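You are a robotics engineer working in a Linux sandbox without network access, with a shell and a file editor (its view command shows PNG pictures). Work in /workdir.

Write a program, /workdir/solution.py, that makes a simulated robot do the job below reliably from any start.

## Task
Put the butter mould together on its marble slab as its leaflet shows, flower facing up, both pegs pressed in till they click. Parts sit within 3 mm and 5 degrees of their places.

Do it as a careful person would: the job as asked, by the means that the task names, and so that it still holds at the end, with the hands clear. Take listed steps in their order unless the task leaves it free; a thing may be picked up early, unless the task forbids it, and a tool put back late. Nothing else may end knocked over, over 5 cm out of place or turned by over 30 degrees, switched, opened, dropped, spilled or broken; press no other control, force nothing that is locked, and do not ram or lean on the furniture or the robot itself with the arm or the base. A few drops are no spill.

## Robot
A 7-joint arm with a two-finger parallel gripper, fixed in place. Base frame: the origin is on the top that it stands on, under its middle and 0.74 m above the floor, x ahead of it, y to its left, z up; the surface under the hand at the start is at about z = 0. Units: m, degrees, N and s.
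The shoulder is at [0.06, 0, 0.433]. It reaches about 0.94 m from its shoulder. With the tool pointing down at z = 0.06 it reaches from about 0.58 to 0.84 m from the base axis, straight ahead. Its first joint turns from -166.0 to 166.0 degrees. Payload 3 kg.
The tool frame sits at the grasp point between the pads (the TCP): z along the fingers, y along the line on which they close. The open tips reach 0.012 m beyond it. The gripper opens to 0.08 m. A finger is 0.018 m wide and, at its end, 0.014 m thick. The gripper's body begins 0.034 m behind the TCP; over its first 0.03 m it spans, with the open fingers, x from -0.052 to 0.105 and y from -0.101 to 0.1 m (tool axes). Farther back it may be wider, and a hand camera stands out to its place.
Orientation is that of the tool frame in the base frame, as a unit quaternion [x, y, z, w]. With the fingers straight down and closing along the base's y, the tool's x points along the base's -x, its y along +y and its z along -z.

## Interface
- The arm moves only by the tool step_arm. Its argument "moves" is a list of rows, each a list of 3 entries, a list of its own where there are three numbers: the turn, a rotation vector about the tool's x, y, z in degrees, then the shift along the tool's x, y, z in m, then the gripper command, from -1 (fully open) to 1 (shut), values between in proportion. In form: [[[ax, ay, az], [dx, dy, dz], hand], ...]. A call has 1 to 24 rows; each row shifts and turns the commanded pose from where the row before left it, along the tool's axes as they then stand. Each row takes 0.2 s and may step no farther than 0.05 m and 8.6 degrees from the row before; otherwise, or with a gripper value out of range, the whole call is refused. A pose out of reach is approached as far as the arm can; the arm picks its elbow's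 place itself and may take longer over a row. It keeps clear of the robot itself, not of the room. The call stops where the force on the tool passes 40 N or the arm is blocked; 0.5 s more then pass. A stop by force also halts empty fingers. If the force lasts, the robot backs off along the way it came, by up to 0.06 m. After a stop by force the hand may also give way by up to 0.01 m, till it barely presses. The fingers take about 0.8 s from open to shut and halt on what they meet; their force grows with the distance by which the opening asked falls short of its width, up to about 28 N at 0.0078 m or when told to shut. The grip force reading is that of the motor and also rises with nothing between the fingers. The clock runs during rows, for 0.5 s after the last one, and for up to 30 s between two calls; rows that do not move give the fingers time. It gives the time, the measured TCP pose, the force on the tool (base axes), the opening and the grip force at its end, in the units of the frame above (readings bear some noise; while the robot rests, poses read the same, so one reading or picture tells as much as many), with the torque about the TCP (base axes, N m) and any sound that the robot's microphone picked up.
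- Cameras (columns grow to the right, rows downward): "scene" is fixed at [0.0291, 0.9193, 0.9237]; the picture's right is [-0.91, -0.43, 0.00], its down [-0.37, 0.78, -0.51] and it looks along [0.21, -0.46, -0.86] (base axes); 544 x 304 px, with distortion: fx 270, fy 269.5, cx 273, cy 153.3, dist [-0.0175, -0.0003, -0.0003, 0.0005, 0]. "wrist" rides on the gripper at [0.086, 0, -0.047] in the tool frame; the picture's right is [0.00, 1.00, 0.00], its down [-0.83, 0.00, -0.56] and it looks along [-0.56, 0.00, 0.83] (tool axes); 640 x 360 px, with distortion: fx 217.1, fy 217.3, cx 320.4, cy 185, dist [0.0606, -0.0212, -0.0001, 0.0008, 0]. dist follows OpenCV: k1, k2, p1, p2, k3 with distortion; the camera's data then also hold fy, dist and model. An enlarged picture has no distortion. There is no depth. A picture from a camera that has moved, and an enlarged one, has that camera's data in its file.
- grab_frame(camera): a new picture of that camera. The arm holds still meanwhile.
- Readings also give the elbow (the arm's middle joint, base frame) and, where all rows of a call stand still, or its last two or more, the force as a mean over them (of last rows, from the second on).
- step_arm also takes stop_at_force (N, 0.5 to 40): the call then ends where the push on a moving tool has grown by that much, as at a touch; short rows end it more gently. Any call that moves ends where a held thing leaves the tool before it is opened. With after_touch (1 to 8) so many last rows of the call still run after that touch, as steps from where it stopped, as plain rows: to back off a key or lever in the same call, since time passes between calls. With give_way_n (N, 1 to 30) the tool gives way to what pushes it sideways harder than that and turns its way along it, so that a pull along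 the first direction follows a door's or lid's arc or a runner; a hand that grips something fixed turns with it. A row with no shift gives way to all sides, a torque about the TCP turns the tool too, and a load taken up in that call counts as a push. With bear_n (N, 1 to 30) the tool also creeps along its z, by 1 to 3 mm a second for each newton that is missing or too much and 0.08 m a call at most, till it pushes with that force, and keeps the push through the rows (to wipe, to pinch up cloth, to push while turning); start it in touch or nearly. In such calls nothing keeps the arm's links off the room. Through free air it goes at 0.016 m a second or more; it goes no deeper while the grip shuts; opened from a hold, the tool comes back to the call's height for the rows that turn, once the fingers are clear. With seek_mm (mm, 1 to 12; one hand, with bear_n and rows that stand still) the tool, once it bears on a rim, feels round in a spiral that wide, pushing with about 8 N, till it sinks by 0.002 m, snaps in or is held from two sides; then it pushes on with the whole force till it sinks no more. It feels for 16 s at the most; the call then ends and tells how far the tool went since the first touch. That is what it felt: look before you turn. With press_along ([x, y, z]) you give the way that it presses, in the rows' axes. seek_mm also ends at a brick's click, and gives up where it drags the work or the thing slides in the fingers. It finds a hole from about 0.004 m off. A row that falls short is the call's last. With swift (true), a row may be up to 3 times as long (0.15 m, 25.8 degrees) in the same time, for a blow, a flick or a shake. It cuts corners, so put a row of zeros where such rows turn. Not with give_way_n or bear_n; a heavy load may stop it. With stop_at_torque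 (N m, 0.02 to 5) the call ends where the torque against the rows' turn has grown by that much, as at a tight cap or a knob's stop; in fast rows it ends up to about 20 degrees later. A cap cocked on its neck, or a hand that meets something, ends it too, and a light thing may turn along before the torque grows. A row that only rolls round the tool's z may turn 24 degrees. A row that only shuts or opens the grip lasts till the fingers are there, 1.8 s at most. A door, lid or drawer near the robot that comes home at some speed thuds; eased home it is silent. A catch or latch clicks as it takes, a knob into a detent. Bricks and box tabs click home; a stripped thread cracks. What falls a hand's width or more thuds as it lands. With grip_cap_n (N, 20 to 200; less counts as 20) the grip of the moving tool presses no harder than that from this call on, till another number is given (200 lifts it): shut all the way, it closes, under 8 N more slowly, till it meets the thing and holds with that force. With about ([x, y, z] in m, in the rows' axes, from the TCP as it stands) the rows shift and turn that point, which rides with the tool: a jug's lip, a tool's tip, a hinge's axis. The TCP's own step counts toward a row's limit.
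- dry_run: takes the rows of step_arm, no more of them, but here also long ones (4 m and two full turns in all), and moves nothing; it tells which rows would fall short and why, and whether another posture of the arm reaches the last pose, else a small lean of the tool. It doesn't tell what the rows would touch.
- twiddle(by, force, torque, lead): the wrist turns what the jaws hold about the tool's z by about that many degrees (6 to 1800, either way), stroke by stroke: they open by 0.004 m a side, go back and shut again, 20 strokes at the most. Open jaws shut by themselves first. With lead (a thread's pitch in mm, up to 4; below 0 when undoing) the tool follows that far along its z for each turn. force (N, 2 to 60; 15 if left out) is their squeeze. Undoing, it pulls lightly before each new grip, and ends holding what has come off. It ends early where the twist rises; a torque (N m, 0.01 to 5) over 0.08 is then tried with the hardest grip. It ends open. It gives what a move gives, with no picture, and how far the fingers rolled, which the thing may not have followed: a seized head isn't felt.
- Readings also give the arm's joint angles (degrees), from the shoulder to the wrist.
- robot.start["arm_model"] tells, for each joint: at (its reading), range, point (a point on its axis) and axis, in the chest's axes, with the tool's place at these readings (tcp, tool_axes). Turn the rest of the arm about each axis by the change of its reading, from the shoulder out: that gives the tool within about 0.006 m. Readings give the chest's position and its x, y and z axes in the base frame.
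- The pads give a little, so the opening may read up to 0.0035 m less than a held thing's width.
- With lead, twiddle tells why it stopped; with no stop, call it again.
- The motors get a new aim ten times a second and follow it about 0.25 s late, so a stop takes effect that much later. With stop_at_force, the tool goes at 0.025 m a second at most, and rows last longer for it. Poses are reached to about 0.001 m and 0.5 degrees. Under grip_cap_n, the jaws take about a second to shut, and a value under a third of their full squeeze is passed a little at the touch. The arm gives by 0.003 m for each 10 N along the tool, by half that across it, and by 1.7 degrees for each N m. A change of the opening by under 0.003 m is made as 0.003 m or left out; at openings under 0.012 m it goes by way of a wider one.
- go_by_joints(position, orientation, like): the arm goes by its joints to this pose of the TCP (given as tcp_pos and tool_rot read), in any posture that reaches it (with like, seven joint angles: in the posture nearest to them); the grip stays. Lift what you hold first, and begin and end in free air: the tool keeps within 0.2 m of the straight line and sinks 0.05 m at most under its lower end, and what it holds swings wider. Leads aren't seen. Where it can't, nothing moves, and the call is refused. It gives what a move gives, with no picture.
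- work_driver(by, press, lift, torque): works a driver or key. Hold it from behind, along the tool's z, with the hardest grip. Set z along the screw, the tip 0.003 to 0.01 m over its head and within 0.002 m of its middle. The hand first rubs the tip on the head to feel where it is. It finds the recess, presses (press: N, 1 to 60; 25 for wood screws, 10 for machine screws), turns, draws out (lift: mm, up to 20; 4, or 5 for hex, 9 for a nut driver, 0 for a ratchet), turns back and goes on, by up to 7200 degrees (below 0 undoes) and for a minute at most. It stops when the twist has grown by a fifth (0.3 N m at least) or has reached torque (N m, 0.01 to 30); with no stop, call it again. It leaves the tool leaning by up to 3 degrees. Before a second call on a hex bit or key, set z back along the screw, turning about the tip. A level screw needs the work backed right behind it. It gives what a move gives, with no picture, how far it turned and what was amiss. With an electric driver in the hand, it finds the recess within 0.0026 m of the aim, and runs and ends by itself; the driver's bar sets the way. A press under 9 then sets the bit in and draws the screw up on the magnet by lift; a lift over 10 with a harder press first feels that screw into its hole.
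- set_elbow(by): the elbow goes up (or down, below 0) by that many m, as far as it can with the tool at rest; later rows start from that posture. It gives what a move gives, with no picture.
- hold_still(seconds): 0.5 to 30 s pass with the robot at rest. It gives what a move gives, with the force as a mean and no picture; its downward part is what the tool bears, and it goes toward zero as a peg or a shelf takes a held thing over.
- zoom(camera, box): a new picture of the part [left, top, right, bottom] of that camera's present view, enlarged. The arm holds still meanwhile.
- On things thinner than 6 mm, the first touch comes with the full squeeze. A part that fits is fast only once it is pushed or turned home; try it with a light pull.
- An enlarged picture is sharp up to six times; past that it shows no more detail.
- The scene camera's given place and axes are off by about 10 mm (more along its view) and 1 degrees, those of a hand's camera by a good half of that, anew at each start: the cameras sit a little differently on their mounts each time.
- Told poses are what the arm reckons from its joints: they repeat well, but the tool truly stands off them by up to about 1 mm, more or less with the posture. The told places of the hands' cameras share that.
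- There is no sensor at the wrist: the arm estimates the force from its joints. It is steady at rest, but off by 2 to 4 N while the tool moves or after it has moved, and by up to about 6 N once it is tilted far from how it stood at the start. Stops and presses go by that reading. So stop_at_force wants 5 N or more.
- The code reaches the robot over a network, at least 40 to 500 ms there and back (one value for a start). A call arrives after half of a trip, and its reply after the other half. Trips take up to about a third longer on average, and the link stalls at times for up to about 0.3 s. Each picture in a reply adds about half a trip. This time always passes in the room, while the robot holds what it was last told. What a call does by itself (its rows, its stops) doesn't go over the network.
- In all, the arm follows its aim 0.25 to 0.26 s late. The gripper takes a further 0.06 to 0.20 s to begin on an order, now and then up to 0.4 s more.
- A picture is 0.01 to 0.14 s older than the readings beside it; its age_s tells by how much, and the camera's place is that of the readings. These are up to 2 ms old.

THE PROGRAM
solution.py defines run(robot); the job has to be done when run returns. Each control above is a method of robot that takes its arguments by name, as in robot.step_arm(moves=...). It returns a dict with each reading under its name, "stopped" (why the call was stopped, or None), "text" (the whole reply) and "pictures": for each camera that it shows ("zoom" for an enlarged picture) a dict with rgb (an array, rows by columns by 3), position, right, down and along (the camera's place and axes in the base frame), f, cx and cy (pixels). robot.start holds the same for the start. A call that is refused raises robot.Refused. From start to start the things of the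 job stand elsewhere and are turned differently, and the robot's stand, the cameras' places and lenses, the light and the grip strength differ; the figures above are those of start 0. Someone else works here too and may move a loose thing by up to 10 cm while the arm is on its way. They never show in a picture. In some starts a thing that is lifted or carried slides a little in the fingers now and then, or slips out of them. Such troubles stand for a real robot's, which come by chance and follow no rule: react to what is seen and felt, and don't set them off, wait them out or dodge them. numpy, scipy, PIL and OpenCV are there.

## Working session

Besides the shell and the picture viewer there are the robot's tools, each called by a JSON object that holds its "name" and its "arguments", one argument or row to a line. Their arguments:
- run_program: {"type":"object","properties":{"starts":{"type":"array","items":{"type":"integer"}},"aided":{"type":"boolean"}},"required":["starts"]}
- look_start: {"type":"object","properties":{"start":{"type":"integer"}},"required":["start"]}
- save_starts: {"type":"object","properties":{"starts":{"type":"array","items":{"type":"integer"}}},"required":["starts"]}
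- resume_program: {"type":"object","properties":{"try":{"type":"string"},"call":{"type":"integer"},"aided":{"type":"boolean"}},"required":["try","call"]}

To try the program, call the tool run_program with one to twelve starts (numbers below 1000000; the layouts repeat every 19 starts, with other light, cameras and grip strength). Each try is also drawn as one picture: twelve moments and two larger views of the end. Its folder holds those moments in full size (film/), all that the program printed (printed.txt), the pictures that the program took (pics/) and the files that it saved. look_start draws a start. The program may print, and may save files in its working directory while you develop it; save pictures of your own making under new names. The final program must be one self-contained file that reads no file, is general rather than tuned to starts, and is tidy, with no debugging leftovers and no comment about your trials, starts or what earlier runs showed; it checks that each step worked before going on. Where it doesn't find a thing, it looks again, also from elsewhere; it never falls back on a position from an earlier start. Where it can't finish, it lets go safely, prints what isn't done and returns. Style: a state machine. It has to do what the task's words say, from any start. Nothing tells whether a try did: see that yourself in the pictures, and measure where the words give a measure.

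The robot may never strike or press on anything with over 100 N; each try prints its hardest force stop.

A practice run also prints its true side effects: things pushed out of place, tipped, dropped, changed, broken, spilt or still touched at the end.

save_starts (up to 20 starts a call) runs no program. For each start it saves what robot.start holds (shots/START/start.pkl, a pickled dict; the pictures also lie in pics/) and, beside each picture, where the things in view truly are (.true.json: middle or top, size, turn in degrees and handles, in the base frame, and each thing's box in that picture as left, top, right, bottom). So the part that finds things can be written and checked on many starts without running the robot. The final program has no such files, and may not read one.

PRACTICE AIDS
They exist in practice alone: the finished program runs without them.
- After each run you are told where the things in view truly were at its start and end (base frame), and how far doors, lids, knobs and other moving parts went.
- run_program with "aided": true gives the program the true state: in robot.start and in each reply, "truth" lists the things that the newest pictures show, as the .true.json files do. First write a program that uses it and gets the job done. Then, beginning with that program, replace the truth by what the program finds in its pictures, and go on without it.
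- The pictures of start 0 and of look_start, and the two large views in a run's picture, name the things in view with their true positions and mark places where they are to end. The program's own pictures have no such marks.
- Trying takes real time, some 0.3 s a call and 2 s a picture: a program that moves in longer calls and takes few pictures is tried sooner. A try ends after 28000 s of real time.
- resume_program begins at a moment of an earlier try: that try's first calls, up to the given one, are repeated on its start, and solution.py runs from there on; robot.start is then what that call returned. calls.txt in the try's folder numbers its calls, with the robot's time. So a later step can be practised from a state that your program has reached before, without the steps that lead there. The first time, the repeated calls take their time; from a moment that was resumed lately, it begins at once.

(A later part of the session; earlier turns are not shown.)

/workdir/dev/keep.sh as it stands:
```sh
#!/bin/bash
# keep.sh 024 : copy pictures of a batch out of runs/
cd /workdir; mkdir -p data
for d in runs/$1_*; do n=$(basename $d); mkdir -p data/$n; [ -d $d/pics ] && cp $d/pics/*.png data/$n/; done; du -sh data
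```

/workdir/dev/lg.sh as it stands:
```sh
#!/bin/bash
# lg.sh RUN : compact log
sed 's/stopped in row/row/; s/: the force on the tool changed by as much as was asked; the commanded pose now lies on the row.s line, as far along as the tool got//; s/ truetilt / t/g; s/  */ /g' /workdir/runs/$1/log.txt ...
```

{"name": "run_program", "arguments": {
  "starts": [0,2,3,4,5,8,9,11,13,15,16,18],
  "aided": true
}}

```text
start 0: the program ran to its end; ended at 737 s after 336 calls; force stops 0; side effects: none; picture: runs/024_start0/film.png
truly, at the start (base frame, m): grooved marble slab middle [0.262, 0.477, 0.012], turned -96.0 degrees; long mould board middle [0.296, 0.751, 0.047], turned -97.0 degrees; short mould board middle [0.243, 0.813, 0.043], turned -97.0 degrees; walnut yoke middle [0.28, 0.18, 0.022], turned -90.0 degrees; long mould board middle [0.356, 0.744, 0.047], turned 83.0 degrees; short mould board middle [0.23, 0.704, 0.043], turned -97.0 degrees; walnut yoke middle [0.304, 0.099, 0.018], turned -160.0 degrees; carved flower print middle [0.26, 0.277, 0.015], turned -90.0 degrees; butter plunger middle [0.355, 0.277, 0.054], turned -90.0 degrees; boxwood peg middle [0.37, 0.18, 0.06], turned 180.0 degrees; boxwood peg middle [0.37, 0.13, 0.06], turned 180.0 degrees; teal swim shorts middle [0.545, 0.029, 0.031], its own corners (two of the hem, then the upper outer ends) [[0.502, 0.061, 0.001], [0.532, -0.051, 0.001], [0.578, -0.013, 0.004], [0.599, 0.022, 0.001]], the middle of its top edge [0.655, 0.006, 0.02], 24% lying open; butter mould leaflet middle [0.542, 0.503, 0.133], turned -93.0 degrees; mould parts board middle [0.31, 0.225, 0.017], turned -90.0 degrees
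truly, at the end (base frame, m): grooved marble slab middle [0.262, 0.478, 0.012], turned -96.0 degrees; long mould board middle [0.296, 0.474, 0.055], turned 84.0 degrees; short mould board middle [0.268, 0.537, 0.059], turned -6.0 degrees; walnut yoke middle [0.27, 0.559, 0.086], turned -96.0 degrees; long mould board middle [0.228, 0.481, 0.055], turned -96.0 degrees; short mould board middle [0.256, 0.419, 0.059], turned 174.0 degrees; walnut yoke middle [0.254, 0.396, 0.086], turned -96.0 degrees; butter plunger middle [0.262, 0.479, 0.08], turned -96.0 degrees; boxwood peg middle [0.254, 0.396, 0.069], turned -153.0 degrees; boxwood peg middle [0.271, 0.559, 0.069], turned 170.0 degrees; butter mould leaflet middle [0.542, 0.503, 0.133], turned -93.0 degrees; mould parts board middle [0.31, 0.225, 0.017], turned -90.0 degrees; mould board rack middle [0.296, 0.751, 0.009], turned -97.0 degrees
insert: the long board does not go into its place
bring: the part slipped out of the fingers
calls 336 sim 736.6 real 2710 cpu 182 setbacks 2

start 2: the program ran to its end; ended at 570 s after 254 calls; force stops 1, the hardest at 40 N; side effects: none; picture: runs/024_start2/film.png
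truly, at the start (base frame, m): grooved marble slab middle [0.31, 0.48, 0.012], turned -90.0 degrees; long mould board middle [0.296, 0.753, 0.047], turned -95.0 degrees; short mould board middle [0.241, 0.813, 0.043], turned -95.0 degrees; walnut yoke middle [0.27, 0.18, 0.022], turned -88.0 degrees; long mould board middle [0.356, 0.748, 0.047], turned 85.0 degrees; short mould board middle [0.232, 0.703, 0.043], turned -95.0 degrees; walnut yoke middle [0.271, 0.13, 0.022], turned -88.0 degrees; carved flower print middle [0.247, 0.277, 0.015], turned -88.0 degrees; butter plunger middle [0.342, 0.28, 0.054], turned -88.0 degrees; boxwood peg middle [0.36, 0.183, 0.06], turned -178.0 degrees; boxwood peg middle [0.361, 0.133, 0.06], turned -178.0 degrees; teal swim shorts middle [0.545, 0.03, 0.031], its own corners (two of the hem, then the upper outer ends) [[0.502, 0.061, 0.001], [0.532, -0.051, 0.001], [0.578, -0.012, 0.004], [0.599, 0.022, 0.001]], the middle of its top edge [0.655, 0.006, 0.02], 24% lying open; mould parts board middle [0.298, 0.226, 0.017], turned -88.0 degrees; butter mould leaflet middle [0.536, 0.474, 0.133], turned -91.0 degrees
truly, at the end (base frame, m): grooved marble slab middle [0.31, 0.48, 0.012], turned -90.0 degrees; long mould board middle [0.276, 0.48, 0.055], turned -90.0 degrees; short mould board middle [0.309, 0.42, 0.059], turned 0.0 degrees; walnut yoke middle [0.31, 0.562, 0.086], turned -90.0 degrees; long mould board middle [0.344, 0.48, 0.055], turned 90.0 degrees; short mould board middle [0.309, 0.54, 0.059], turned -180.0 degrees; walnut yoke middle [0.31, 0.399, 0.086], turned -90.0 degrees; butter plunger middle [0.309, 0.48, 0.08], turned -90.0 degrees; boxwood peg middle [0.31, 0.398, 0.069], turned 179.0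 degrees; boxwood peg middle [0.31, 0.562, 0.069], turned -177.0 degrees; butter mould leaflet middle [0.536, 0.474, 0.133], turned -91.0 degrees; mould board rack middle [0.296, 0.753, 0.009], turned -95.0 degrees; mould parts board middle [0.299, 0.226, 0.017], turned -88.0 degrees
calls 254 sim 570.0 real 2003 cpu 132 setbacks 0

start 3: the program ran to its end; ended at 551 s after 272 calls; force stops 0; side effects: none; picture: runs/024_start3/film.png
truly, at the start (base frame, m): grooved marble slab middle [0.325, -0.078, 0.012], turned -128.0 degrees; long mould board middle [0.54, 0.101, 0.047], turned -134.0 degrees; short mould board middle [0.536, 0.183, 0.043], turned -134.0 degrees; walnut yoke middle [0.113, -0.283, 0.022], turned -135.0 degrees; long mould board middle [0.583, 0.059, 0.047], turned 46.0 degrees; short mould board middle [0.459, 0.104, 0.043], turned -134.0 degrees; walnut yoke middle [0.078, -0.318, 0.022], turned -135.0 degrees; carved flower print middle [0.168, -0.2, 0.015], turned -135.0 degrees; butter plunger middle [0.235, -0.267, 0.054], turned -135.0 degrees; boxwood peg middle [0.177, -0.346, 0.06], turned 135.0 degrees; boxwood peg middle [0.141, -0.382, 0.06], turned 135.0 degrees; butter mould leaflet middle [0.49, -0.269, 0.133], turned -138.0 degrees; mould parts board middle [0.166, -0.272, 0.017], turned -135.0 degrees; teal swim shorts middle [0.194, -0.577, 0.031], its own corners (two of the hem, then the upper outer ends) [[0.186, -0.524, 0.001], [0.128, -0.624, 0.001], [0.188, -0.63, 0.004], [0.227, -0.62, 0.001]], the middle of its top edge [0.255, -0.671, 0.02], 24% lying open
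truly, at the end (base frame, m): grooved marble slab middle [0.325, -0.078, 0.012], turned -128.0 degrees; long mould board middle [0.299, -0.058, 0.055], turned -128.0 degrees; short mould board middle [0.288, -0.126, 0.059], turned 142.0 degrees; walnut yoke middle [0.274, -0.143, 0.086], turned -128.0 degrees; long mould board middle [0.352, -0.1, 0.055], turned 52.0 degrees; short mould board middle [0.363, -0.031, 0.059], turned 142.0 degrees; walnut yoke middle [0.376, -0.014, 0.086], turned -128.0 degrees; butter plunger middle [0.326, -0.078, 0.08], turned -128.0 degrees; boxwood peg middle [0.376, -0.014, 0.069], turned -170.0 degrees; boxwood peg middle [0.275, -0.143, 0.069], turned -173.0 degrees; butter mould leaflet middle [0.49, -0.269, 0.133], turned -138.0 degrees; mould board rack middle [0.54, 0.101, 0.009], turned -134.0 degrees; mould parts board middle [0.166, -0.272, 0.017], turned -135.0 degrees
calls 272 sim 550.7 real 1936 cpu 149 setbacks 1

start 4: the program ran to its end; ended at 670 s after 338 calls; force stops 1, the hardest at 41 N; side effects: none; picture: runs/024_start4/film.png
truly, at the start (base frame, m): grooved marble slab middle [0.365, -0.059, 0.012], turned 146.0 degrees; long mould board middle [0.527, 0.088, 0.047], turned -135.0 degrees; short mould board middle [0.523, 0.17, 0.043], turned -135.0 degrees; walnut yoke middle [0.113, -0.272, 0.022], turned -132.0 degrees; long mould board middle [0.569, 0.046, 0.047], turned 45.0 degrees; short mould board middle [0.445, 0.092, 0.043], turned -135.0 degrees; walnut yoke middle [0.08, -0.309, 0.022], turned -132.0 degrees; carved flower print middle [0.163, -0.187, 0.015], turned -132.0 degrees; butter plunger middle [0.234, -0.25, 0.054], turned -132.0 degrees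; boxwood peg middle [0.18, -0.332, 0.06], turned 138.0 degrees; boxwood peg middle [0.147, -0.37, 0.06], turned 138.0 degrees; mould board rack middle [0.527, 0.088, 0.009], turned -135.0 degrees; butter mould leaflet middle [0.542, -0.225, 0.133], turned -136.0 degrees
truly, at the end (base frame, m): grooved marble slab middle [0.365, -0.059, 0.012], turned 146.0 degrees; long mould board middle [0.384, -0.032, 0.055], turned 146.0 degrees; short mould board middle [0.315, -0.026, 0.059], turned -124.0 degrees; walnut yoke middle [0.297, -0.013, 0.086], turned 146.0 degrees; long mould board middle [0.346, -0.088, 0.055], turned -34.0 degrees; short mould board middle [0.415, -0.093, 0.059], turned -124.0 degrees; walnut yoke middle [0.433, -0.106, 0.086], turned 146.0 degrees; butter plunger middle [0.365, -0.059, 0.08], turned -34.0 degrees; boxwood peg middle [0.433, -0.106, 0.069], turned 131.0 degrees; boxwood peg middle [0.297, -0.013, 0.069], turned -170.0 degrees; butter mould leaflet middle [0.542, -0.225, 0.133], turned -136.0 degrees; mould board rack middle [0.527, 0.088, 0.009], turned -135.0 degrees; mould parts board middle [0.166, -0.258, 0.017], turned -132.0 degrees
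bring: the part slipped out of the fingers
bring: the part slipped out of the fingers
bring: the part slipped out of the fingers
calls 338 sim 669.6 real 2386 cpu 202 setbacks 3

start 5: the program ran to its end; ended at 394 s after 111 calls; force stops 0; side effects: none; picture: runs/024_start5/film.png
truly, at the start (base frame, m): grooved marble slab middle [0.292, 0.175, 0.012], turned -87.0 degrees; long mould board middle [0.298, 0.442, 0.047], turned -90.0 degrees; short mould board middle [0.238, 0.497, 0.043], turned -90.0 degrees; walnut yoke middle [0.28, -0.12, 0.022], turned -90.0 degrees; long mould board middle [0.358, 0.442, 0.047], turned 90.0 degrees; short mould board middle [0.238, 0.387, 0.043], turned -90.0 degrees; walnut yoke middle [0.28, -0.17, 0.022], turned -90.0 degrees; carved flower print middle [0.26, -0.023, 0.015], turned -90.0 degrees; butter plunger middle [0.355, -0.023, 0.054], turned -90.0 degrees; boxwood peg middle [0.37, -0.12, 0.06], turned 180.0 degrees; boxwood peg middle [0.37, -0.17, 0.06], turned 180.0 degrees; butter mould leaflet middle [0.544, 0.162, 0.133], turned -91.0 degrees; mould parts board middle [0.31, -0.075, 0.017], turned -90.0 degrees; teal swim shorts middle [0.545, -0.271, 0.031], its own corners (two of the hem, then the upper outer ends) [[0.502, -0.239, 0.001], [0.531, -0.351, 0.001], [0.578, -0.313, 0.004], [0.599, -0.278, 0.001]], the middle of its top edge [0.655, -0.294, 0.02], 24% lying open
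truly, at the end (base frame, m): grooved marble slab middle [0.292, 0.175, 0.012], turned -87.0 degrees; long mould board middle [0.298, 0.442, 0.047], turned -90.0 degrees; short mould board middle [0.238, 0.497, 0.043], turned -90.0 degrees; walnut yoke middle [0.28, -0.12, 0.022], turned -90.0 degrees; long mould board middle [0.358, 0.442, 0.047], turned 90.0 degrees; short mould board middle [0.238, 0.387, 0.043], turned -90.0 degrees; walnut yoke middle [0.28, -0.17, 0.022], turned -90.0 degrees; carved flower print middle [0.29, -0.023, 0.015], turned -90.0 degrees; butter plunger middle [0.355, -0.023, 0.054], turned -90.0 degrees; boxwood peg middle [0.37, -0.12, 0.06], turned 180.0 degrees; boxwood peg middle [0.37, -0.17, 0.06], turned 180.0 degrees; mould parts board middle [0.31, -0.075, 0.017], turned -90.0 degrees; teal swim shorts middle [0.545, -0.271, 0.031], its own corners (two of the hem, then the upper outer ends) [[0.502, -0.239, 0.001], [0.531, -0.351, 0.001], [0.578, -0.313, 0.004], [0.599, -0.278, 0.001]], the middle of its top edge [0.655, -0.294, 0.02], 24% lying open; butter mould leaflet middle [0.544, 0.162, 0.133], turned -91.0 degrees
grip: the arm was stopped on its way
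approach: the arm was stopped on its way
approach: the flower print is not where it was
choose: there is no way to bring the flower print to its place
choose: there is no way to bring the flower print to its place
choose: there is no way to bring the flower print to its place
choose: there is no way to bring the flower print to its place
choose: there is no way to bring the flower print to its place
choose: there is no way to bring the flower print to its place
not done: a flower print is not in its place
not done: a long board is not in its place
not done: a long board is not in its place
not done: a short board is not in its place
not done: a short board is not in its place
not done: a yoke is not in its place
not done: a yoke is not in its place
not done: a peg is not in its place
not done: a peg is not in its place
not done: a plunger is not in its place
calls 111 sim 392.9 real 1217 cpu 215 setbacks 33

start 8: the program ran to its end; ended at 568 s after 276 calls; force stops 0; side effects: none; picture: runs/024_start8/film.png
truly, at the start (base frame, m): grooved marble slab middle [0.287, 0.385, 0.012], turned -86.0 degrees; long mould board middle [0.283, 0.65, 0.047], turned -93.0 degrees; short mould board middle [0.225, 0.708, 0.043], turned -93.0 degrees; walnut yoke middle [0.28, 0.08, 0.022], turned -90.0 degrees; long mould board middle [0.343, 0.647, 0.047], turned 87.0 degrees; short mould board middle [0.22, 0.598, 0.043], turned -93.0 degrees; walnut yoke middle [0.28, 0.03, 0.022], turned -90.0 degrees; carved flower print middle [0.26, 0.177, 0.015], turned -90.0 degrees; butter plunger middle [0.367, 0.199, 0.054], turned 25.0 degrees; boxwood peg middle [0.37, 0.08, 0.06], turned -180.0 degrees; boxwood peg middle [0.37, 0.03, 0.06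], turned -180.0 degrees; mould board rack middle [0.283, 0.65, 0.009], turned -93.0 degrees
truly, at the end (base frame, m): grooved marble slab middle [0.287, 0.385, 0.012], turned -86.0 degrees; long mould board middle [0.253, 0.382, 0.055], turned -86.0 degrees; short mould board middle [0.282, 0.445, 0.059], turned -176.0 degrees; walnut yoke middle [0.281, 0.467, 0.086], turned -86.0 degrees; long mould board middle [0.321, 0.388, 0.055], turned 94.0 degrees; short mould board middle [0.291, 0.325, 0.059], turned -176.0 degrees; walnut yoke middle [0.293, 0.304, 0.086], turned -86.0 degrees; butter plunger middle [0.287, 0.385, 0.08], turned 94.0 degrees; boxwood peg middle [0.293, 0.303, 0.069], turned -172.0 degrees; boxwood peg middle [0.281, 0.467, 0.069], turned -173.0 degrees; butter mould leaflet middle [0.54, 0.38, 0.133], turned -90.0 degrees; mould board rack middle [0.282, 0.65, 0.009], turned -93.0 degrees; mould parts board middle [0.31, 0.125, 0.017], turned -90.0 degrees
bring: the part slipped out of the fingers
calls 276 sim 567.4 real 2025 cpu 161 setbacks 1

start 9: the program ran to its end; ended at 717 s after 318 calls; force stops 0; side effects: none; picture: runs/024_start9/film.png
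truly, at the start (base frame, m): grooved marble slab middle [0.303, -0.123, 0.012], turned 38.0 degrees; long mould board middle [0.495, 0.082, 0.047], turned -130.0 degrees; short mould board middle [0.485, 0.162, 0.043], turned -130.0 degrees; walnut yoke middle [0.078, -0.318, 0.022], turned -135.0 degrees; long mould board middle [0.541, 0.043, 0.047], turned 50.0 degrees; short mould board middle [0.414, 0.078, 0.043], turned -130.0 degrees; walnut yoke middle [0.042, -0.354, 0.022], turned -135.0 degrees; carved flower print middle [0.132, -0.235, 0.015], turned -135.0 degrees; butter plunger middle [0.232, -0.322, 0.054], turned 45.0 degrees; boxwood peg middle [0.141, -0.382, 0.06], turned 135.0 degrees; boxwood peg middle [0.106, -0.417, 0.06], turned 135.0 degrees; mould board rack middle [0.495, 0.082, 0.009], turned -130.0 degrees; yellow t-shirt middle [0.804, 0.029, 0.032], its own corners (two of the hem, then the upper outer ends) [[0.745, 0.082, 0.001], [0.802, 0.037, 0.001], [0.77, -0.075, 0.001], [0.82, 0.122, 0.001]], the middle of its top edge [0.848, -0.046, 0.005], 20% lying open; butter mould leaflet middle [0.474, -0.29, 0.133], turned -135.0 degrees
truly, at the end (base frame, m): grooved marble slab middle [0.303, -0.123, 0.012], turned 38.0 degrees; long mould board middle [0.282, -0.096, 0.055], turned -142.0 degrees; short mould board middle [0.255, -0.159, 0.059], turned 128.0 degrees; walnut yoke middle [0.368, -0.073, 0.086], turned -142.0 degrees; long mould board middle [0.323, -0.15, 0.055], turned 38.0 degrees; short mould board middle [0.35, -0.086, 0.059], turned -53.0 degrees; walnut yoke middle [0.434, -0.169, 0.044], turned -138.0 degrees; carved flower print middle [0.302, -0.123, 0.027], turned -143.0 degrees; butter plunger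 middle [0.232, -0.322, 0.054], turned 45.0 degrees; boxwood peg middle [0.141, -0.382, 0.06], turned 135.0 degrees; butter mould leaflet middle [0.474, -0.29, 0.133], turned -135.0 degrees; mould parts board middle [0.131, -0.308, 0.017], turned -135.0 degrees; mould board rack middle [0.495, 0.082, 0.009], turned -130.0 degrees
inspect: a long board is not in its place
inspect: a yoke is not in its place
grip: the fingers did not close squarely on the long board
approach: the long board has shifted
approach: the long board has shifted
approach: the long board has shifted
approach: the long board has shifted
approach: the long board has shifted
approach: the long board has shifted
choose: there is no way to bring the yoke to its place
choose: there is no way to bring the yoke to its place
choose: there is no way to bring the yoke to its place
not done: a yoke is not in its place
not done: a peg is not in its place
not done: a peg is not in its place
not done: a plunger is not in its place
calls 318 sim 716.0 real 2408 cpu 202 setbacks 30

start 11: the program ran to its end; ended at 557 s after 259 calls; force stops 0; side effects: none; picture: runs/024_start11/film.png
truly, at the start (base frame, m): grooved marble slab middle [0.302, 0.376, 0.012], turned -86.0 degrees; long mould board middle [0.29, 0.637, 0.047], turned -100.0 degrees; short mould board middle [0.24, 0.701, 0.043], turned -100.0 degrees; walnut yoke middle [0.28, 0.08, 0.022], turned -90.0 degrees; long mould board middle [0.349, 0.627, 0.047], turned 80.0 degrees; short mould board middle [0.222, 0.592, 0.043], turned -100.0 degrees; walnut yoke middle [0.28, 0.03, 0.022], turned -90.0 degrees; carved flower print middle [0.26, 0.177, 0.015], turned -90.0 degrees; butter plunger middle [0.355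, 0.177, 0.054], turned -90.0 degrees; boxwood peg middle [0.37, 0.08, 0.06], turned -180.0 degrees; boxwood peg middle [0.37, 0.03, 0.06], turned -180.0 degrees; butter mould leaflet middle [0.54, 0.364, 0.133], turned -86.0 degrees; mould parts board middle [0.31, 0.125, 0.017], turned -90.0 degrees; mould board rack middle [0.29, 0.637, 0.009], turned -100.0 degrees
truly, at the end (base frame, m): grooved marble slab middle [0.302, 0.376, 0.012], turned -86.0 degrees; long mould board middle [0.268, 0.373, 0.055], turned -86.0 degrees; short mould board middle [0.297, 0.435, 0.059], turned -176.0 degrees; walnut yoke middle [0.296, 0.457, 0.086], turned -86.0 degrees; long mould board middle [0.336, 0.378, 0.055], turned 94.0 degrees; short mould board middle [0.306, 0.316, 0.059], turned -176.0 degrees; walnut yoke middle [0.308, 0.294, 0.086], turned -86.0 degrees; butter plunger middle [0.302, 0.376, 0.08], turned -85.0 degrees; boxwood peg middle [0.308, 0.294, 0.069], turned 178.0 degrees; boxwood peg middle [0.296, 0.457, 0.069], turned -178.0 degrees; butter mould leaflet middle [0.54, 0.364, 0.133], turned -86.0 degrees; mould board rack middle [0.29, 0.637, 0.009], turned -100.0 degrees; mould parts board middle [0.31, 0.124, 0.017], turned -90.0 degrees
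calls 259 sim 555.9 real 1955 cpu 136 setbacks 0

start 13: the program ran to its end; ended at 462 s after 121 calls; force stops 0; side effects: none; picture: runs/024_start13/film.png
truly, at the start (base frame, m): grooved marble slab middle [0.314, -0.124, 0.012], turned -137.0 degrees; long mould board middle [0.491, 0.053, 0.047], turned -135.0 degrees; short mould board middle [0.488, 0.134, 0.043], turned -135.0 degrees; walnut yoke middle [0.078, -0.318, 0.022], turned -135.0 degrees; long mould board middle [0.534, 0.011, 0.047], turned 45.0 degrees; short mould board middle [0.41, 0.057, 0.043], turned -135.0 degrees; walnut yoke middle [0.031, -0.381, 0.018], turned -22.0 degrees; carved flower print middle [0.132, -0.235, 0.015], turned -135.0 degrees; butter plunger middle [0.199, -0.303, 0.054], turned -135.0 degrees; boxwood peg middle [0.141, -0.382, 0.06], turned 135.0 degrees; boxwood peg middle [0.106, -0.417, 0.06], turned 135.0 degrees; butter mould leaflet middle [0.42, -0.34, 0.133], turned -137.0 degrees; mould parts board middle [0.131, -0.308, 0.017], turned -135.0 degrees; mould board rack middle [0.491, 0.053, 0.009], turned -135.0 degrees
truly, at the end (base frame, m): grooved marble slab middle [0.314, -0.124, 0.012], turned -137.0 degrees; long mould board middle [0.491, 0.053, 0.047], turned -135.0 degrees; short mould board middle [0.488, 0.134, 0.043], turned -135.0 degrees; walnut yoke middle [0.077, -0.319, 0.022], turned -135.0 degrees; long mould board middle [0.534, 0.011, 0.047], turned 45.0 degrees; short mould board middle [0.41, 0.057, 0.043], turned -135.0 degrees; walnut yoke middle [0.031, -0.381, 0.018], turned -22.0 degrees; carved flower print middle [0.139, -0.282, 0.023], turned -113.0 degrees; butter plunger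 middle [0.2, -0.303, 0.054], turned -136.0 degrees; boxwood peg middle [0.141, -0.382, 0.06], turned 135.0 degrees; boxwood peg middle [0.106, -0.417, 0.06], turned 135.0 degrees; mould parts board middle [0.131, -0.308, 0.017], turned -135.0 degrees; butter mould leaflet middle [0.42, -0.34, 0.133], turned -137.0 degrees; white peg tin middle [0.127, -0.141, -0.17], turned -135.0 degrees; teal swim shorts middle [0.159, -0.612, 0.031], its own corners (two of the hem, then the upper outer ends) [[0.151, -0.559, 0.001], [0.092, -0.659, 0.001], [0.153, -0.665, 0.004], [0.191, -0.655, 0.001]], the middle of its top edge [0.22, -0.706, 0.02], 24% lying open
bring: the part slipped out of the fingers
choose: there is no way to bring the flower print to its place
approach: the flower print has shifted
choose: there is no way to bring the flower print to its place
approach: the flower print is not where it was
choose: there is no way to bring the flower print to its place
choose: there is no way to bring the flower print to its place
choose: there is no way to bring the flower print to its place
approach: the flower print has shifted
choose: there is no way to bring the flower print to its place
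not done: a flower print is not in its place
not done: a long board is not in its place
not done: a long board is not in its place
not done: a short board is not in its place
not done: a short board is not in its place
not done: a yoke is not in its place
not done: a yoke is not in its place
not done: a peg is not in its place
not done: a peg is not in its place
not done: a plunger is not in its place
calls 121 sim 462.4 real 1517 cpu 289 setbacks 34

start 15: the program ran to its end; ended at 1448 s after 915 calls; force stops 0; side effects: bm peg1 is still touched; picture: runs/024_start15/film.png
truly, at the start (base frame, m): grooved marble slab middle [0.293, -0.131, 0.012], turned 133.0 degrees; long mould board middle [0.502, 0.085, 0.047], turned -145.0 degrees; short mould board middle [0.512, 0.166, 0.043], turned -145.0 degrees; walnut yoke middle [0.078, -0.318, 0.022], turned -135.0 degrees; long mould board middle [0.536, 0.036, 0.047], turned 35.0 degrees; short mould board middle [0.422, 0.103, 0.043], turned -145.0 degrees; walnut yoke middle [0.042, -0.354, 0.022], turned -135.0 degrees; carved flower print middle [0.132, -0.235, 0.015], turned -135.0 degrees; butter plunger middle [0.24, -0.278, 0.054], turned 163.0 degrees; boxwood peg middle [0.141, -0.382, 0.06], turned 135.0 degrees; boxwood peg middle [0.106, -0.417, 0.06], turned 135.0 degrees; mould parts board middle [0.131, -0.308, 0.017], turned -135.0 degrees; butter mould leaflet middle [0.474, -0.29, 0.133], turned -135.0 degrees; teal swim shorts middle [0.159, -0.612, 0.031], its own corners (two of the hem, then the upper outer ends) [[0.151, -0.559, 0.001], [0.092, -0.659, 0.001], [0.153, -0.665, 0.004], [0.191, -0.655, 0.001]], the middle of its top edge [0.22, -0.706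, 0.02], 24% lying open
truly, at the end (base frame, m): grooved marble slab middle [0.293, -0.131, 0.012], turned 133.0 degrees; long mould board middle [0.317, -0.108, 0.055], turned 133.0 degrees; short mould board middle [0.251, -0.087, 0.059], turned 43.0 degrees; walnut yoke middle [0.236, -0.071, 0.086], turned 133.0 degrees; long mould board middle [0.267, -0.154, 0.055], turned -47.0 degrees; short mould board middle [0.333, -0.175, 0.059], turned -137.0 degrees; walnut yoke middle [0.348, -0.191, 0.086], turned -47.0 degrees; carved flower print middle [0.293, -0.131, 0.027], turned -47.0 degrees; butter plunger middle [0.24, -0.278, 0.054], turned 163.0 degrees; boxwood peg middle [0.237, -0.071, 0.171], turned 22.0 degrees; boxwood peg middle [0.349, -0.191, 0.069], turned 150.0 degrees; mould parts board middle [0.131, -0.307, 0.017], turned -135.0 degrees; butter mould leaflet middle [0.474, -0.29, 0.133], turned -135.0 degrees; mould board rack middle [0.502, 0.085, 0.009], turned -145.0 degrees
bring: the arm was stopped on its way
insert: the yoke does not go into its place
inspect: the arm was stopped on its way
insert: the yoke does not go into its place
inspect: the arm was stopped on its way
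insert: the peg does not go into its place
inspect: the arm was stopped on its way
insert: the peg does not go into its place
inspect: the arm was stopped on its way
insert: the peg does not go into its place
insert: the peg does not go into its place
insert: the peg does not go into its place
inspect: the arm was stopped on its way
bring: the arm was stopped on its way
insert: the peg does not go into its place
bring: the arm was stopped on its way
insert: the peg does not go into its place
inspect: the arm was stopped on its way
insert: the peg does not go into its place
ion.py", line 1824, in call
    if time.time() - T0 > LIMIT: raise SystemError('out of real time')
                                 ^^^^^^^^^^^^^^^^^^^^^^^^^^^^^^^^^^^^^
SystemError: out of real time

calls 916 sim 1446.6 real 6601 cpu 465 setbacks 19

start 16: the program ran to its end; ended at 598 s after 306 calls; force stops 0; side effects: none; picture: runs/024_start16/film.png
truly, at the start (base frame, m): grooved marble slab middle [0.346, -0.086, 0.012], turned -135.0 degrees; long mould board middle [0.521, 0.09, 0.047], turned -139.0 degrees; short mould board middle [0.523, 0.171, 0.043], turned -139.0 degrees; walnut yoke middle [0.113, -0.283, 0.022], turned -135.0 degrees; long mould board middle [0.561, 0.045, 0.047], turned 41.0 degrees; short mould board middle [0.44, 0.099, 0.043], turned -139.0 degrees; walnut yoke middle [0.074, -0.351, 0.018], turned -86.0 degrees; carved flower print middle [0.168, -0.2, 0.015], turned -135.0 degrees; butter plunger middle [0.252, -0.267, 0.054], turned 32.0 degrees; boxwood peg middle [0.177, -0.346, 0.06], turned 135.0 degrees; boxwood peg middle [0.141, -0.382, 0.06], turned 135.0 degrees; teal swim shorts middle [0.194, -0.577, 0.031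], its own corners (two of the hem, then the upper outer ends) [[0.186, -0.524, 0.001], [0.128, -0.624, 0.001], [0.188, -0.63, 0.004], [0.227, -0.62, 0.001]], the middle of its top edge [0.255, -0.671, 0.02], 24% lying open; mould parts board middle [0.166, -0.272, 0.017], turned -135.0 degrees; butter mould leaflet middle [0.522, -0.249, 0.133], turned -131.0 degrees
truly, at the end (base frame, m): grooved marble slab middle [0.346, -0.086, 0.012], turned -135.0 degrees; long mould board middle [0.322, -0.062, 0.055], turned -135.0 degrees; short mould board middle [0.388, -0.043, 0.059], turned 135.0 degrees; walnut yoke middle [0.404, -0.028, 0.086], turned -135.0 degrees; long mould board middle [0.37, -0.11, 0.055], turned 45.0 degrees; short mould board middle [0.303, -0.128, 0.059], turned 135.0 degrees; walnut yoke middle [0.288, -0.144, 0.086], turned 45.0 degrees; butter plunger middle [0.346, -0.087, 0.08], turned 45.0 degrees; boxwood peg middle [0.288, -0.144, 0.069], turned 151.0 degrees; boxwood peg middle [0.404, -0.028, 0.069], turned 60.0 degrees; butter mould leaflet middle [0.522, -0.249, 0.133], turned -131.0 degrees; mould parts board middle [0.166, -0.272, 0.017], turned -135.0 degrees; mould board rack middle [0.521, 0.09, 0.009], turned -139.0 degrees
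insert: the peg does not go into its place
calls 306 sim 597.1 real 2207 cpu 176 setbacks 1

start 18: the program ran to its end; ended at 1040 s after 496 calls; force stops 5, the hardest at 58 N; side effects: none; picture: runs/024_start18/film.png
truly, at the start (base frame, m): grooved marble slab middle [0.279, -0.048, 0.012], turned 124.0 degrees; long mould board middle [0.45, 0.102, 0.047], turned -128.0 degrees; short mould board middle [0.437, 0.182, 0.043], turned -128.0 degrees; walnut yoke middle [0.045, -0.269, 0.022], turned -138.0 degrees; long mould board middle [0.498, 0.065, 0.047], turned 52.0 degrees; short mould board middle [0.369, 0.095, 0.043], turned -128.0 degrees; walnut yoke middle [0.001, -0.31, 0.022], turned 45.0 degrees; carved flower print middle [0.105, -0.19, 0.015], turned -138.0 degrees; butter plunger middle [0.185, -0.27, 0.054], turned -127.0 degrees; boxwood peg middle [0.105, -0.337, 0.06], turned 132.0 degrees; boxwood peg middle [0.068, -0.37, 0.06], turned 132.0 degrees; butter mould leaflet middle [0.417, -0.278, 0.133], turned -136.0 degrees; mould parts board middle [0.099, -0.262, 0.017], turned -138.0 degrees; teal swim shorts middle [0.124, -0.577, 0.031], its own corners (two of the hem, then the upper outer ends) [[0.115, -0.524, 0.001], [0.057, -0.624, 0.001], [0.117, -0.63, 0.004], [0.156, -0.62, 0.001]], the middle of its top edge [0.185, -0.671, 0.02], 24% lying open
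truly, at the end (base frame, m): grooved marble slab middle [0.279, -0.048, 0.012], turned 124.0 degrees; long mould board middle [0.251, -0.067, 0.055], turned -56.0 degrees; short mould board middle [0.313, -0.097, 0.059], turned -146.0 degrees; walnut yoke middle [0.233, 0.019, 0.086], turned 124.0 degrees; long mould board middle [0.307, -0.029, 0.055], turned 124.0 degrees; short mould board middle [0.246, 0.002, 0.059], turned -146.0 degrees; walnut yoke middle [0.326, -0.116, 0.086], turned 124.0 degrees; butter plunger middle [0.185, -0.27, 0.054], turned -127.0 degrees; boxwood peg middle [0.326, -0.116, 0.069], turned 138.0 degrees; boxwood peg middle [0.338, 0.37, 0.052], turned -172.0 degrees; yellow t-shirt middle [0.769, 0.064, 0.032], its own corners (two of the hem, then the upper outer ends) [[0.71, 0.117, 0.001], [0.767, 0.072, 0.001], [0.734, -0.04, 0.001], [0.784, 0.158, 0.001]], the middle of its top edge [0.812, -0.011, 0.005], 20% lying open
bring: the arm was stopped on its way
insert: the peg does not go into its place
insert: the peg does not go into its place
inspect: a flower print is not in its place
choose: there is no way to bring the flower print to its place
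search: there is no place to look from
search: the arm was stopped on its way
search: the arm was stopped on its way
search: the arm was stopped on its way
search: the arm was stopped on its way
not done: a flower print is not in its place
not done: a peg is not in its place
not done: a plunger is not in its place
calls 496 sim 1039.4 real 3773 cpu 279 setbacks 31
```

```bash
cd /workdir && dev/keep.sh 024 && cp -r src bak/src_024 && dev/lg.sh 024_start5 260 | sed -n '/^CHOOSE/,$p' | head -50
```

```text
452M	data
CHOOSE #43 t=122 real=474
 plan flower print cost 3.9 hold [30. 0. 17.5] tilt 10 w 54 drop 2 seat q [ -14. 38. 6. 155. -134. 19. 36.] [ 60. 35. -8. 158. 17. -5. -56.]
APPROACH #43 t=122 real=475
 #47 go_by_joints REFUSED it found no way there; nothing moved [ 31. 11. -16. 159. -60. 14. 43.] [ -3. 18. -3. 166. -116. 10. 20.]
 flower print 258.4 -23.2 7.7 yaw 90.0 tilt 0.5 [err [-1.5 -0.1 -0.3] -0 t0]
GRIP #50 t=164 real=577
 #52 step_arm stopped=None heard=None f=[0.3, 0.6, 0.9] tcp=[261.2 18.3 85.3] w=76.0 q=[ 12. 24. -13. 160. -128. 6. 39.]
 #54 step_arm stopped=None heard=None f=[0.2, 0.7, 0.9] tcp=[261. 18.4 85.3] w=76.0 q=[ 12. 24. -13. 160. -128. 6. 39.]
 !! grip: the arm was stopped on its way
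CHOOSE #54 t=170 real=589
 plan flower print cost 4.4 hold [30. 0. 17.5] tilt 10 w 54 drop 2 seat q [ -12. 38. 6. 155. -134. 19. -142.] [ 63. 36. -4. 155. 47. -4. 100.]
APPROACH #54 t=170 real=589
 #56 step_arm stopped=None heard=None f=[0.1, 1.5, -1.1] tcp=[260.7 18.3 88.7] w=76.0 q=[ 13. 24. -14. 161. -128. 6. 38.]
 !! approach: the arm was stopped on its way
CHOOSE #56 t=173 real=596
 plan flower print cost 5.1 hold [-40. 0. 19.5] tilt 10 w 54 drop 0 seat q [ -1. 37. -6. 154. 128. 17. -44.] [ 62. 35. -9. 157. 16. -4. -54.]
APPROACH #56 t=173 real=596
 !! approach: the flower print is not where it was
CHOOSE #64 t=187 real=633
SEARCH #64 t=187 real=633
 flower print 288.2 -23.3 8.4 yaw 89.8 tilt 0.5 [err [-1.7 -0.4 0.4] -0 t0]
 long board 356.1 441.4 7.6 yaw -90.0 tilt 0.1 [err [-2. -0.6 -0.4] -0 t0]
 long board 296.6 441.4 8.1 yaw 89.9 tilt 0.5 [err [-1.7 -0.5 0.1] -0 t0]
 short board 56.5 -133.2 8.1 yaw -179.9 tilt 2.1 [err [-181.7 -521.5 0. ] -90 t0]
 short board 235.5 386.7 8.8 yaw 89.9 tilt 0.4 [err [-2.3 -0.3 0.8] -0 t0]
 yoke 277.7 -120.1 7.7 yaw -0.0 tilt 0.2 [err [-2.2 -0.1 -0.3] -0 t0]
 yoke 277.3 -170.5 7.4 yaw -0.2 tilt 0.8 [err [-2.6 -0.4 -0.6] -0 t0]
 peg 367.6 -120.0 8.3 yaw 0.5 tilt 0.3 [err [-2.1 -0. 0.8] 0 t0]
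 peg 367.6 -169.9 8.3 yaw 0.1 tilt 0.3 [err [-2.1 0.1 0.8] 0 t0]
 plunger 352.2 -23.3 7.5 yaw 90.0 tilt 0.6 [err [-2.3 -0.3 -0.5] -0 t0]
CHOOSE #73 t=204 real=697
 !! choose: there is no way to bring the flower print to its place
CHOOSE #73 t=204 real=702
SEARCH #73 t=204 real=702
 flower print 287.9 -23.2 8.6 yaw 89.9 tilt 0.5 [err [-2.1 -0.2 0.6] -0 t0]
 long board 356.1 441.4 7.6 yaw -90.0 tilt 0.1 [err [-2. -0.6 -0.4] -0 t0]
 long board 296.6 441.4 8.1 yaw 89.9 tilt 0.5 [err [-1.7 -0.5 0.1] -0 t0]
 short board 56.5 -133.2 8.1 yaw -179.9 tilt 2.1 [err [-181.7 -521.5 0. ] -90 t0]
 short board 235.5 386.7 8.8 yaw 89.9 tilt 0.4 [err [-2.3 -0.3 0.8] -0 t0]
 yoke 277.8 -120.3 8.3 yaw -0.0 tilt 0.9 [err [-2.1 -0. 0.3] -0 t0]
 yoke 277.8 -170.4 8.1 yaw 0.1 tilt 1.2 [err [-2.3 -0.1 0.1] 0 t0]
 peg 367.3 -169.8 8.0 yaw 0.5 tilt 0.3 [err [-2.5 0.1 0.5] 0 t0]
 peg 367.1 -119.9 8.0 yaw 0.8 tilt 0.5 [err [-2.5 0.1 0.5] 0 t0]
 plunger 352.5 -23.1 8.3 yaw 89.9 tilt 0.1 [err [-2.6 -0.2 0.3] -0 t0]
CHOOSE #80 t=240 real=791
 !! choose: there is no way to bring the flower print to its place
CHOOSE #80 t=240 real=796
SEARCH #80 t=240 real=796
 flower print 288.3 -23.5 8.5 yaw 89.9 tilt 0.5 [err [-1.7 -0.5 0.5] -0 t0]
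 long board 356.1 441.4 7.6 yaw -90.0 tilt 0.1 [err [-2. -0.6 -0.4] -0 t0]
```

```bash
cd /workdir && dev/lg.sh 024_start9 210 | grep -n -A46 'plan yoke' | sed -n '1,75p'
```

```text
108: plan yoke cost 2.3 hold [ 0. 0. 33.] tilt 1 w 18 drop 3.5 seat q [-94. 36. 0. 154. -3. -9. -46.] [-12. 19. 5. 165. 21. -5. 24.]
109-APPROACH #148 t=332 real=1215
110- yoke 44.3 -353.7 7.1 yaw 135.0 tilt 0.2 [err [ 2.2 0.4 -0.9] 0 t0]
111-GRIP #152 t=340 real=1232
112- width 17.2 q [-93. 36. -0. 154. -2. -10. -46.]
113-BRING #155 t=346 real=1247
114-ALIGN #160 t=356 real=1283
115- #162 sup 0.92 0.58 off [ 0.5 -0.3 44.1] [-0.1 0.4 0.1] hold [ 0.6 0. 33. ] 0.1 slab 303.7 -123.5 -0.6 yaw 37.4 tilt 0.2 [err [ 2.2 -0.1 -1.2] 0 t0] [err [ 0.8 -0.5 -0.6] -1 t0]
116- #165 sup 0.91 0.57 off [ 0.1 0.5 24.8] [ 0. -0.5 -0. ] hold [ 0.6 -0. 32.9] 0.2 slab 303.7 -123.3 -0.6 yaw 37.4 tilt 0.2 [err [ 1.6 -0.6 -0.6] 0 t1] [err [ 0.7 -0.3 -0.6] -1 t0]
117-INSERT #165 t=361 real=1314
118- #166 step_arm stopped=row 9 heard=None f=[0.0, 0.3, 2.4] tcp=[368.1 -74.1 109. ] w=17.2 q=[ 10. 21. -8. 158. 71. 3. -16.]
119- ends [-1.2 0.3 1.3] q [ 10. 21. -8. 158. 71. 3. -16.]
120-RELEASE #166 t=368 real=1335
121-VERIFY #168 t=371 real=1344
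122- !! check yoke [0.1 0.3 5.9] 4.5 0.66 34
123-INSPECT #169 t=371 real=1348
124- !! check flower print [-1. -0.1 -0.6] 0.6 0.61 64
125- !! check long board [ 0.5 0.2 -0.1] 0.4 0.7 212
126- !! check long board [-0.4 1.7 0.2] 2.9 0.67 173
127- !! check short board [0.4 0.3 0.6] 0.5 0.58 33
128- !! check short board [-0.4 -0.8 0.4] 0.9 0.65 47
129- !! check yoke [0.1 0.1 3.6] 3.9 0.54 35
130- !! inspect: a long board is not in its place
131- !! inspect: a yoke is not in its place
132-CHOOSE #177 t=386 real=1393
133-SEARCH #177 t=386 real=1393
134- long board 280.1 -92.9 15.5 yaw 37.8 tilt 1.7 [err [-0.5 2.1 -0.5] -0 t5]
135- yoke 79.0 -317.6 7.7 yaw 135.1 tilt 0.5 [err [ 0.9 0.3 -0.3] 0 t0]
136- yoke 334.1 -182.5 26.7 yaw 37.4 tilt 0.7 [err [ -37.1 -104.4 -50.3] 89 t9]
137- peg 106.5 -416.4 8.1 yaw 1.0 tilt 0.4 [err [0.8 0.7 0.6] 0 t0]
138- peg 142.2 -380.8 7.9 yaw -0.5 tilt 0.1 [err [1.3 1.1 0.4] 0 t0]
139- plunger 232.3 -321.6 7.7 yaw 44.5 tilt 0.1 [err [ 0.3 0.3 -0.3] -0 t0]
140-CHOOSE #184 t=402 real=1460
141- plan long board cost 1.9 hold [15. 0. 66.] tilt 20 w 12 drop 0.0 seat q [-10. 23. -11. 162. -70. 15. 12.] [-14. 22. -8. 162. -65. 16. 6.]
142-APPROACH #184 t=402 real=1460
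143- long board 281.2 -93.6 15.0 yaw 37.7 tilt 2.3 [err [ 0.4 1.7 -1. ] -0 t5]
144-GRIP #187 t=423 real=1509
145- #189 step_arm stopped=row 14 heard=None f=[0.9, 0.0, 2.9] tcp=[291. -80.7 87.4] w=34.2 q=[-37. 21. 13. 162. -78. 24. 16.]
146- !! grip: the fingers did not close squarely on the long board
147-CHOOSE #191 t=431 real=1532
148-SEARCH #191 t=431 real=1533
149- long board 282.6 -95.8 16.0 yaw 37.5 tilt 0.1 [err [ 0.6 1.1 -0. ] -0 t0]
150- yoke 79.0 -317.6 7.7 yaw 135.1 tilt 0.5 [err [ 0.9 0.3 -0.3] 0 t0]
151- peg 106.5 -416.4 8.1 yaw 1.0 tilt 0.4 [err [0.8 0.7 0.6] 0 t0]
152- peg 142.2 -380.8 7.9 yaw -0.5 tilt 0.1 [err [1.3 1.1 0.4] 0 t0]
153- plunger 232.3 -321.6 7.7 yaw 44.5 tilt 0.1 [err [ 0.3 0.3 -0.3] -0 t0]
154-SEARCH #197 t=441 real=1582
--
211: plan yoke cost 2.4 hold [ 0. 0. 33.] tilt 1 w 18 drop 3.5 seat q [-88. 36. 1. 159. -0. -14. -42.] [-13. 19. 6. 165. 23. -5. 22.]
212-APPROACH #281 t=632 real=2149
213- yoke 79.5 -318.4 6.8 yaw 135.0 tilt 0.2 [err [ 1.4 -0.4 -1.2] 0 t0]
214-GRIP #286 t=641 real=2172
215- width 17.2 q [-86. 36. -2. 159. -4. -15. -38.]
216-BRING #289 t=648 real=2185
217-ALIGN #294 t=657 real=2219
218- #296 sup 0.86 0.66 off [ 1.1 1.5 43.2] [ 0.3 0.5 -0.1] hold [ 0.3 -0. 33.4] 0.2 slab 303.5 -122.6 -0.2 yaw 37.7 tilt 0.3 [err [ 0.9 0.2 -0.5] -0 t0] [err [ 0.5 0.4 -0.2] -0 t0]
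219- #299 sup 0.86 0.67 off [ 0.1 -0.2 25.6] [-0.1 0.7 -0.1] hold [ 0.5 -0.1 33.1] 0.8 slab 303.5 -122.5 -0.3 yaw 37.6 tilt 0.2 [err [ 1.8 -0.5 -0.3] -0 t1] [err [ 0.6 0.4 -0.3] -0 t0]
220-INSERT #299 t=662 real=2247
221- ends [-0.1 -0.3 -0.1] q [ 11. 21. -9. 158. 70. 4. -15.]
222-RELEASE #300 t=668 real=2263
223-VERIFY #302 t=671 real=2272
224- !! check yoke [-0.4 -0.1 -0.4] 0.4 0.95 78
225-CHOOSE #303 t=671 real=2274
226- !! choose: there is no way to bring the yoke to its place
227-CHOOSE #303 t=671 real=2278
228-SEARCH #303 t=671 real=2278
229- yoke 286.6 -75.0 20.7 yaw 37.4 tilt 0.1 [err [-81.4 -2. -51.3] 89 t0]
230- peg 142.9 -381.0 8.1 yaw 0.4 tilt 0.1 [err [1.8 0.9 0.6] 0 t0]
231- peg 107.4 -416.6 8.2 yaw 0.3 tilt 0.2 [err [1.5 0.6 0.7] 0 t0]
232- plunger 232.8 -321.9 7.9 yaw 44.6 tilt 0.1 [err [ 0.9 0.1 -0.1] -0 t0]
233-CHOOSE #310 t=690 real=2331
234- !! choose: there is no way to bring the yoke to its place
235-CHOOSE #310 t=690 real=2334
236-SEARCH #310 t=690 real=2334
237- yoke 427.8 -163.0 55.4 yaw -51.3 tilt 143.6 [err [0.1 0.5 0.2] -3 t143]
```

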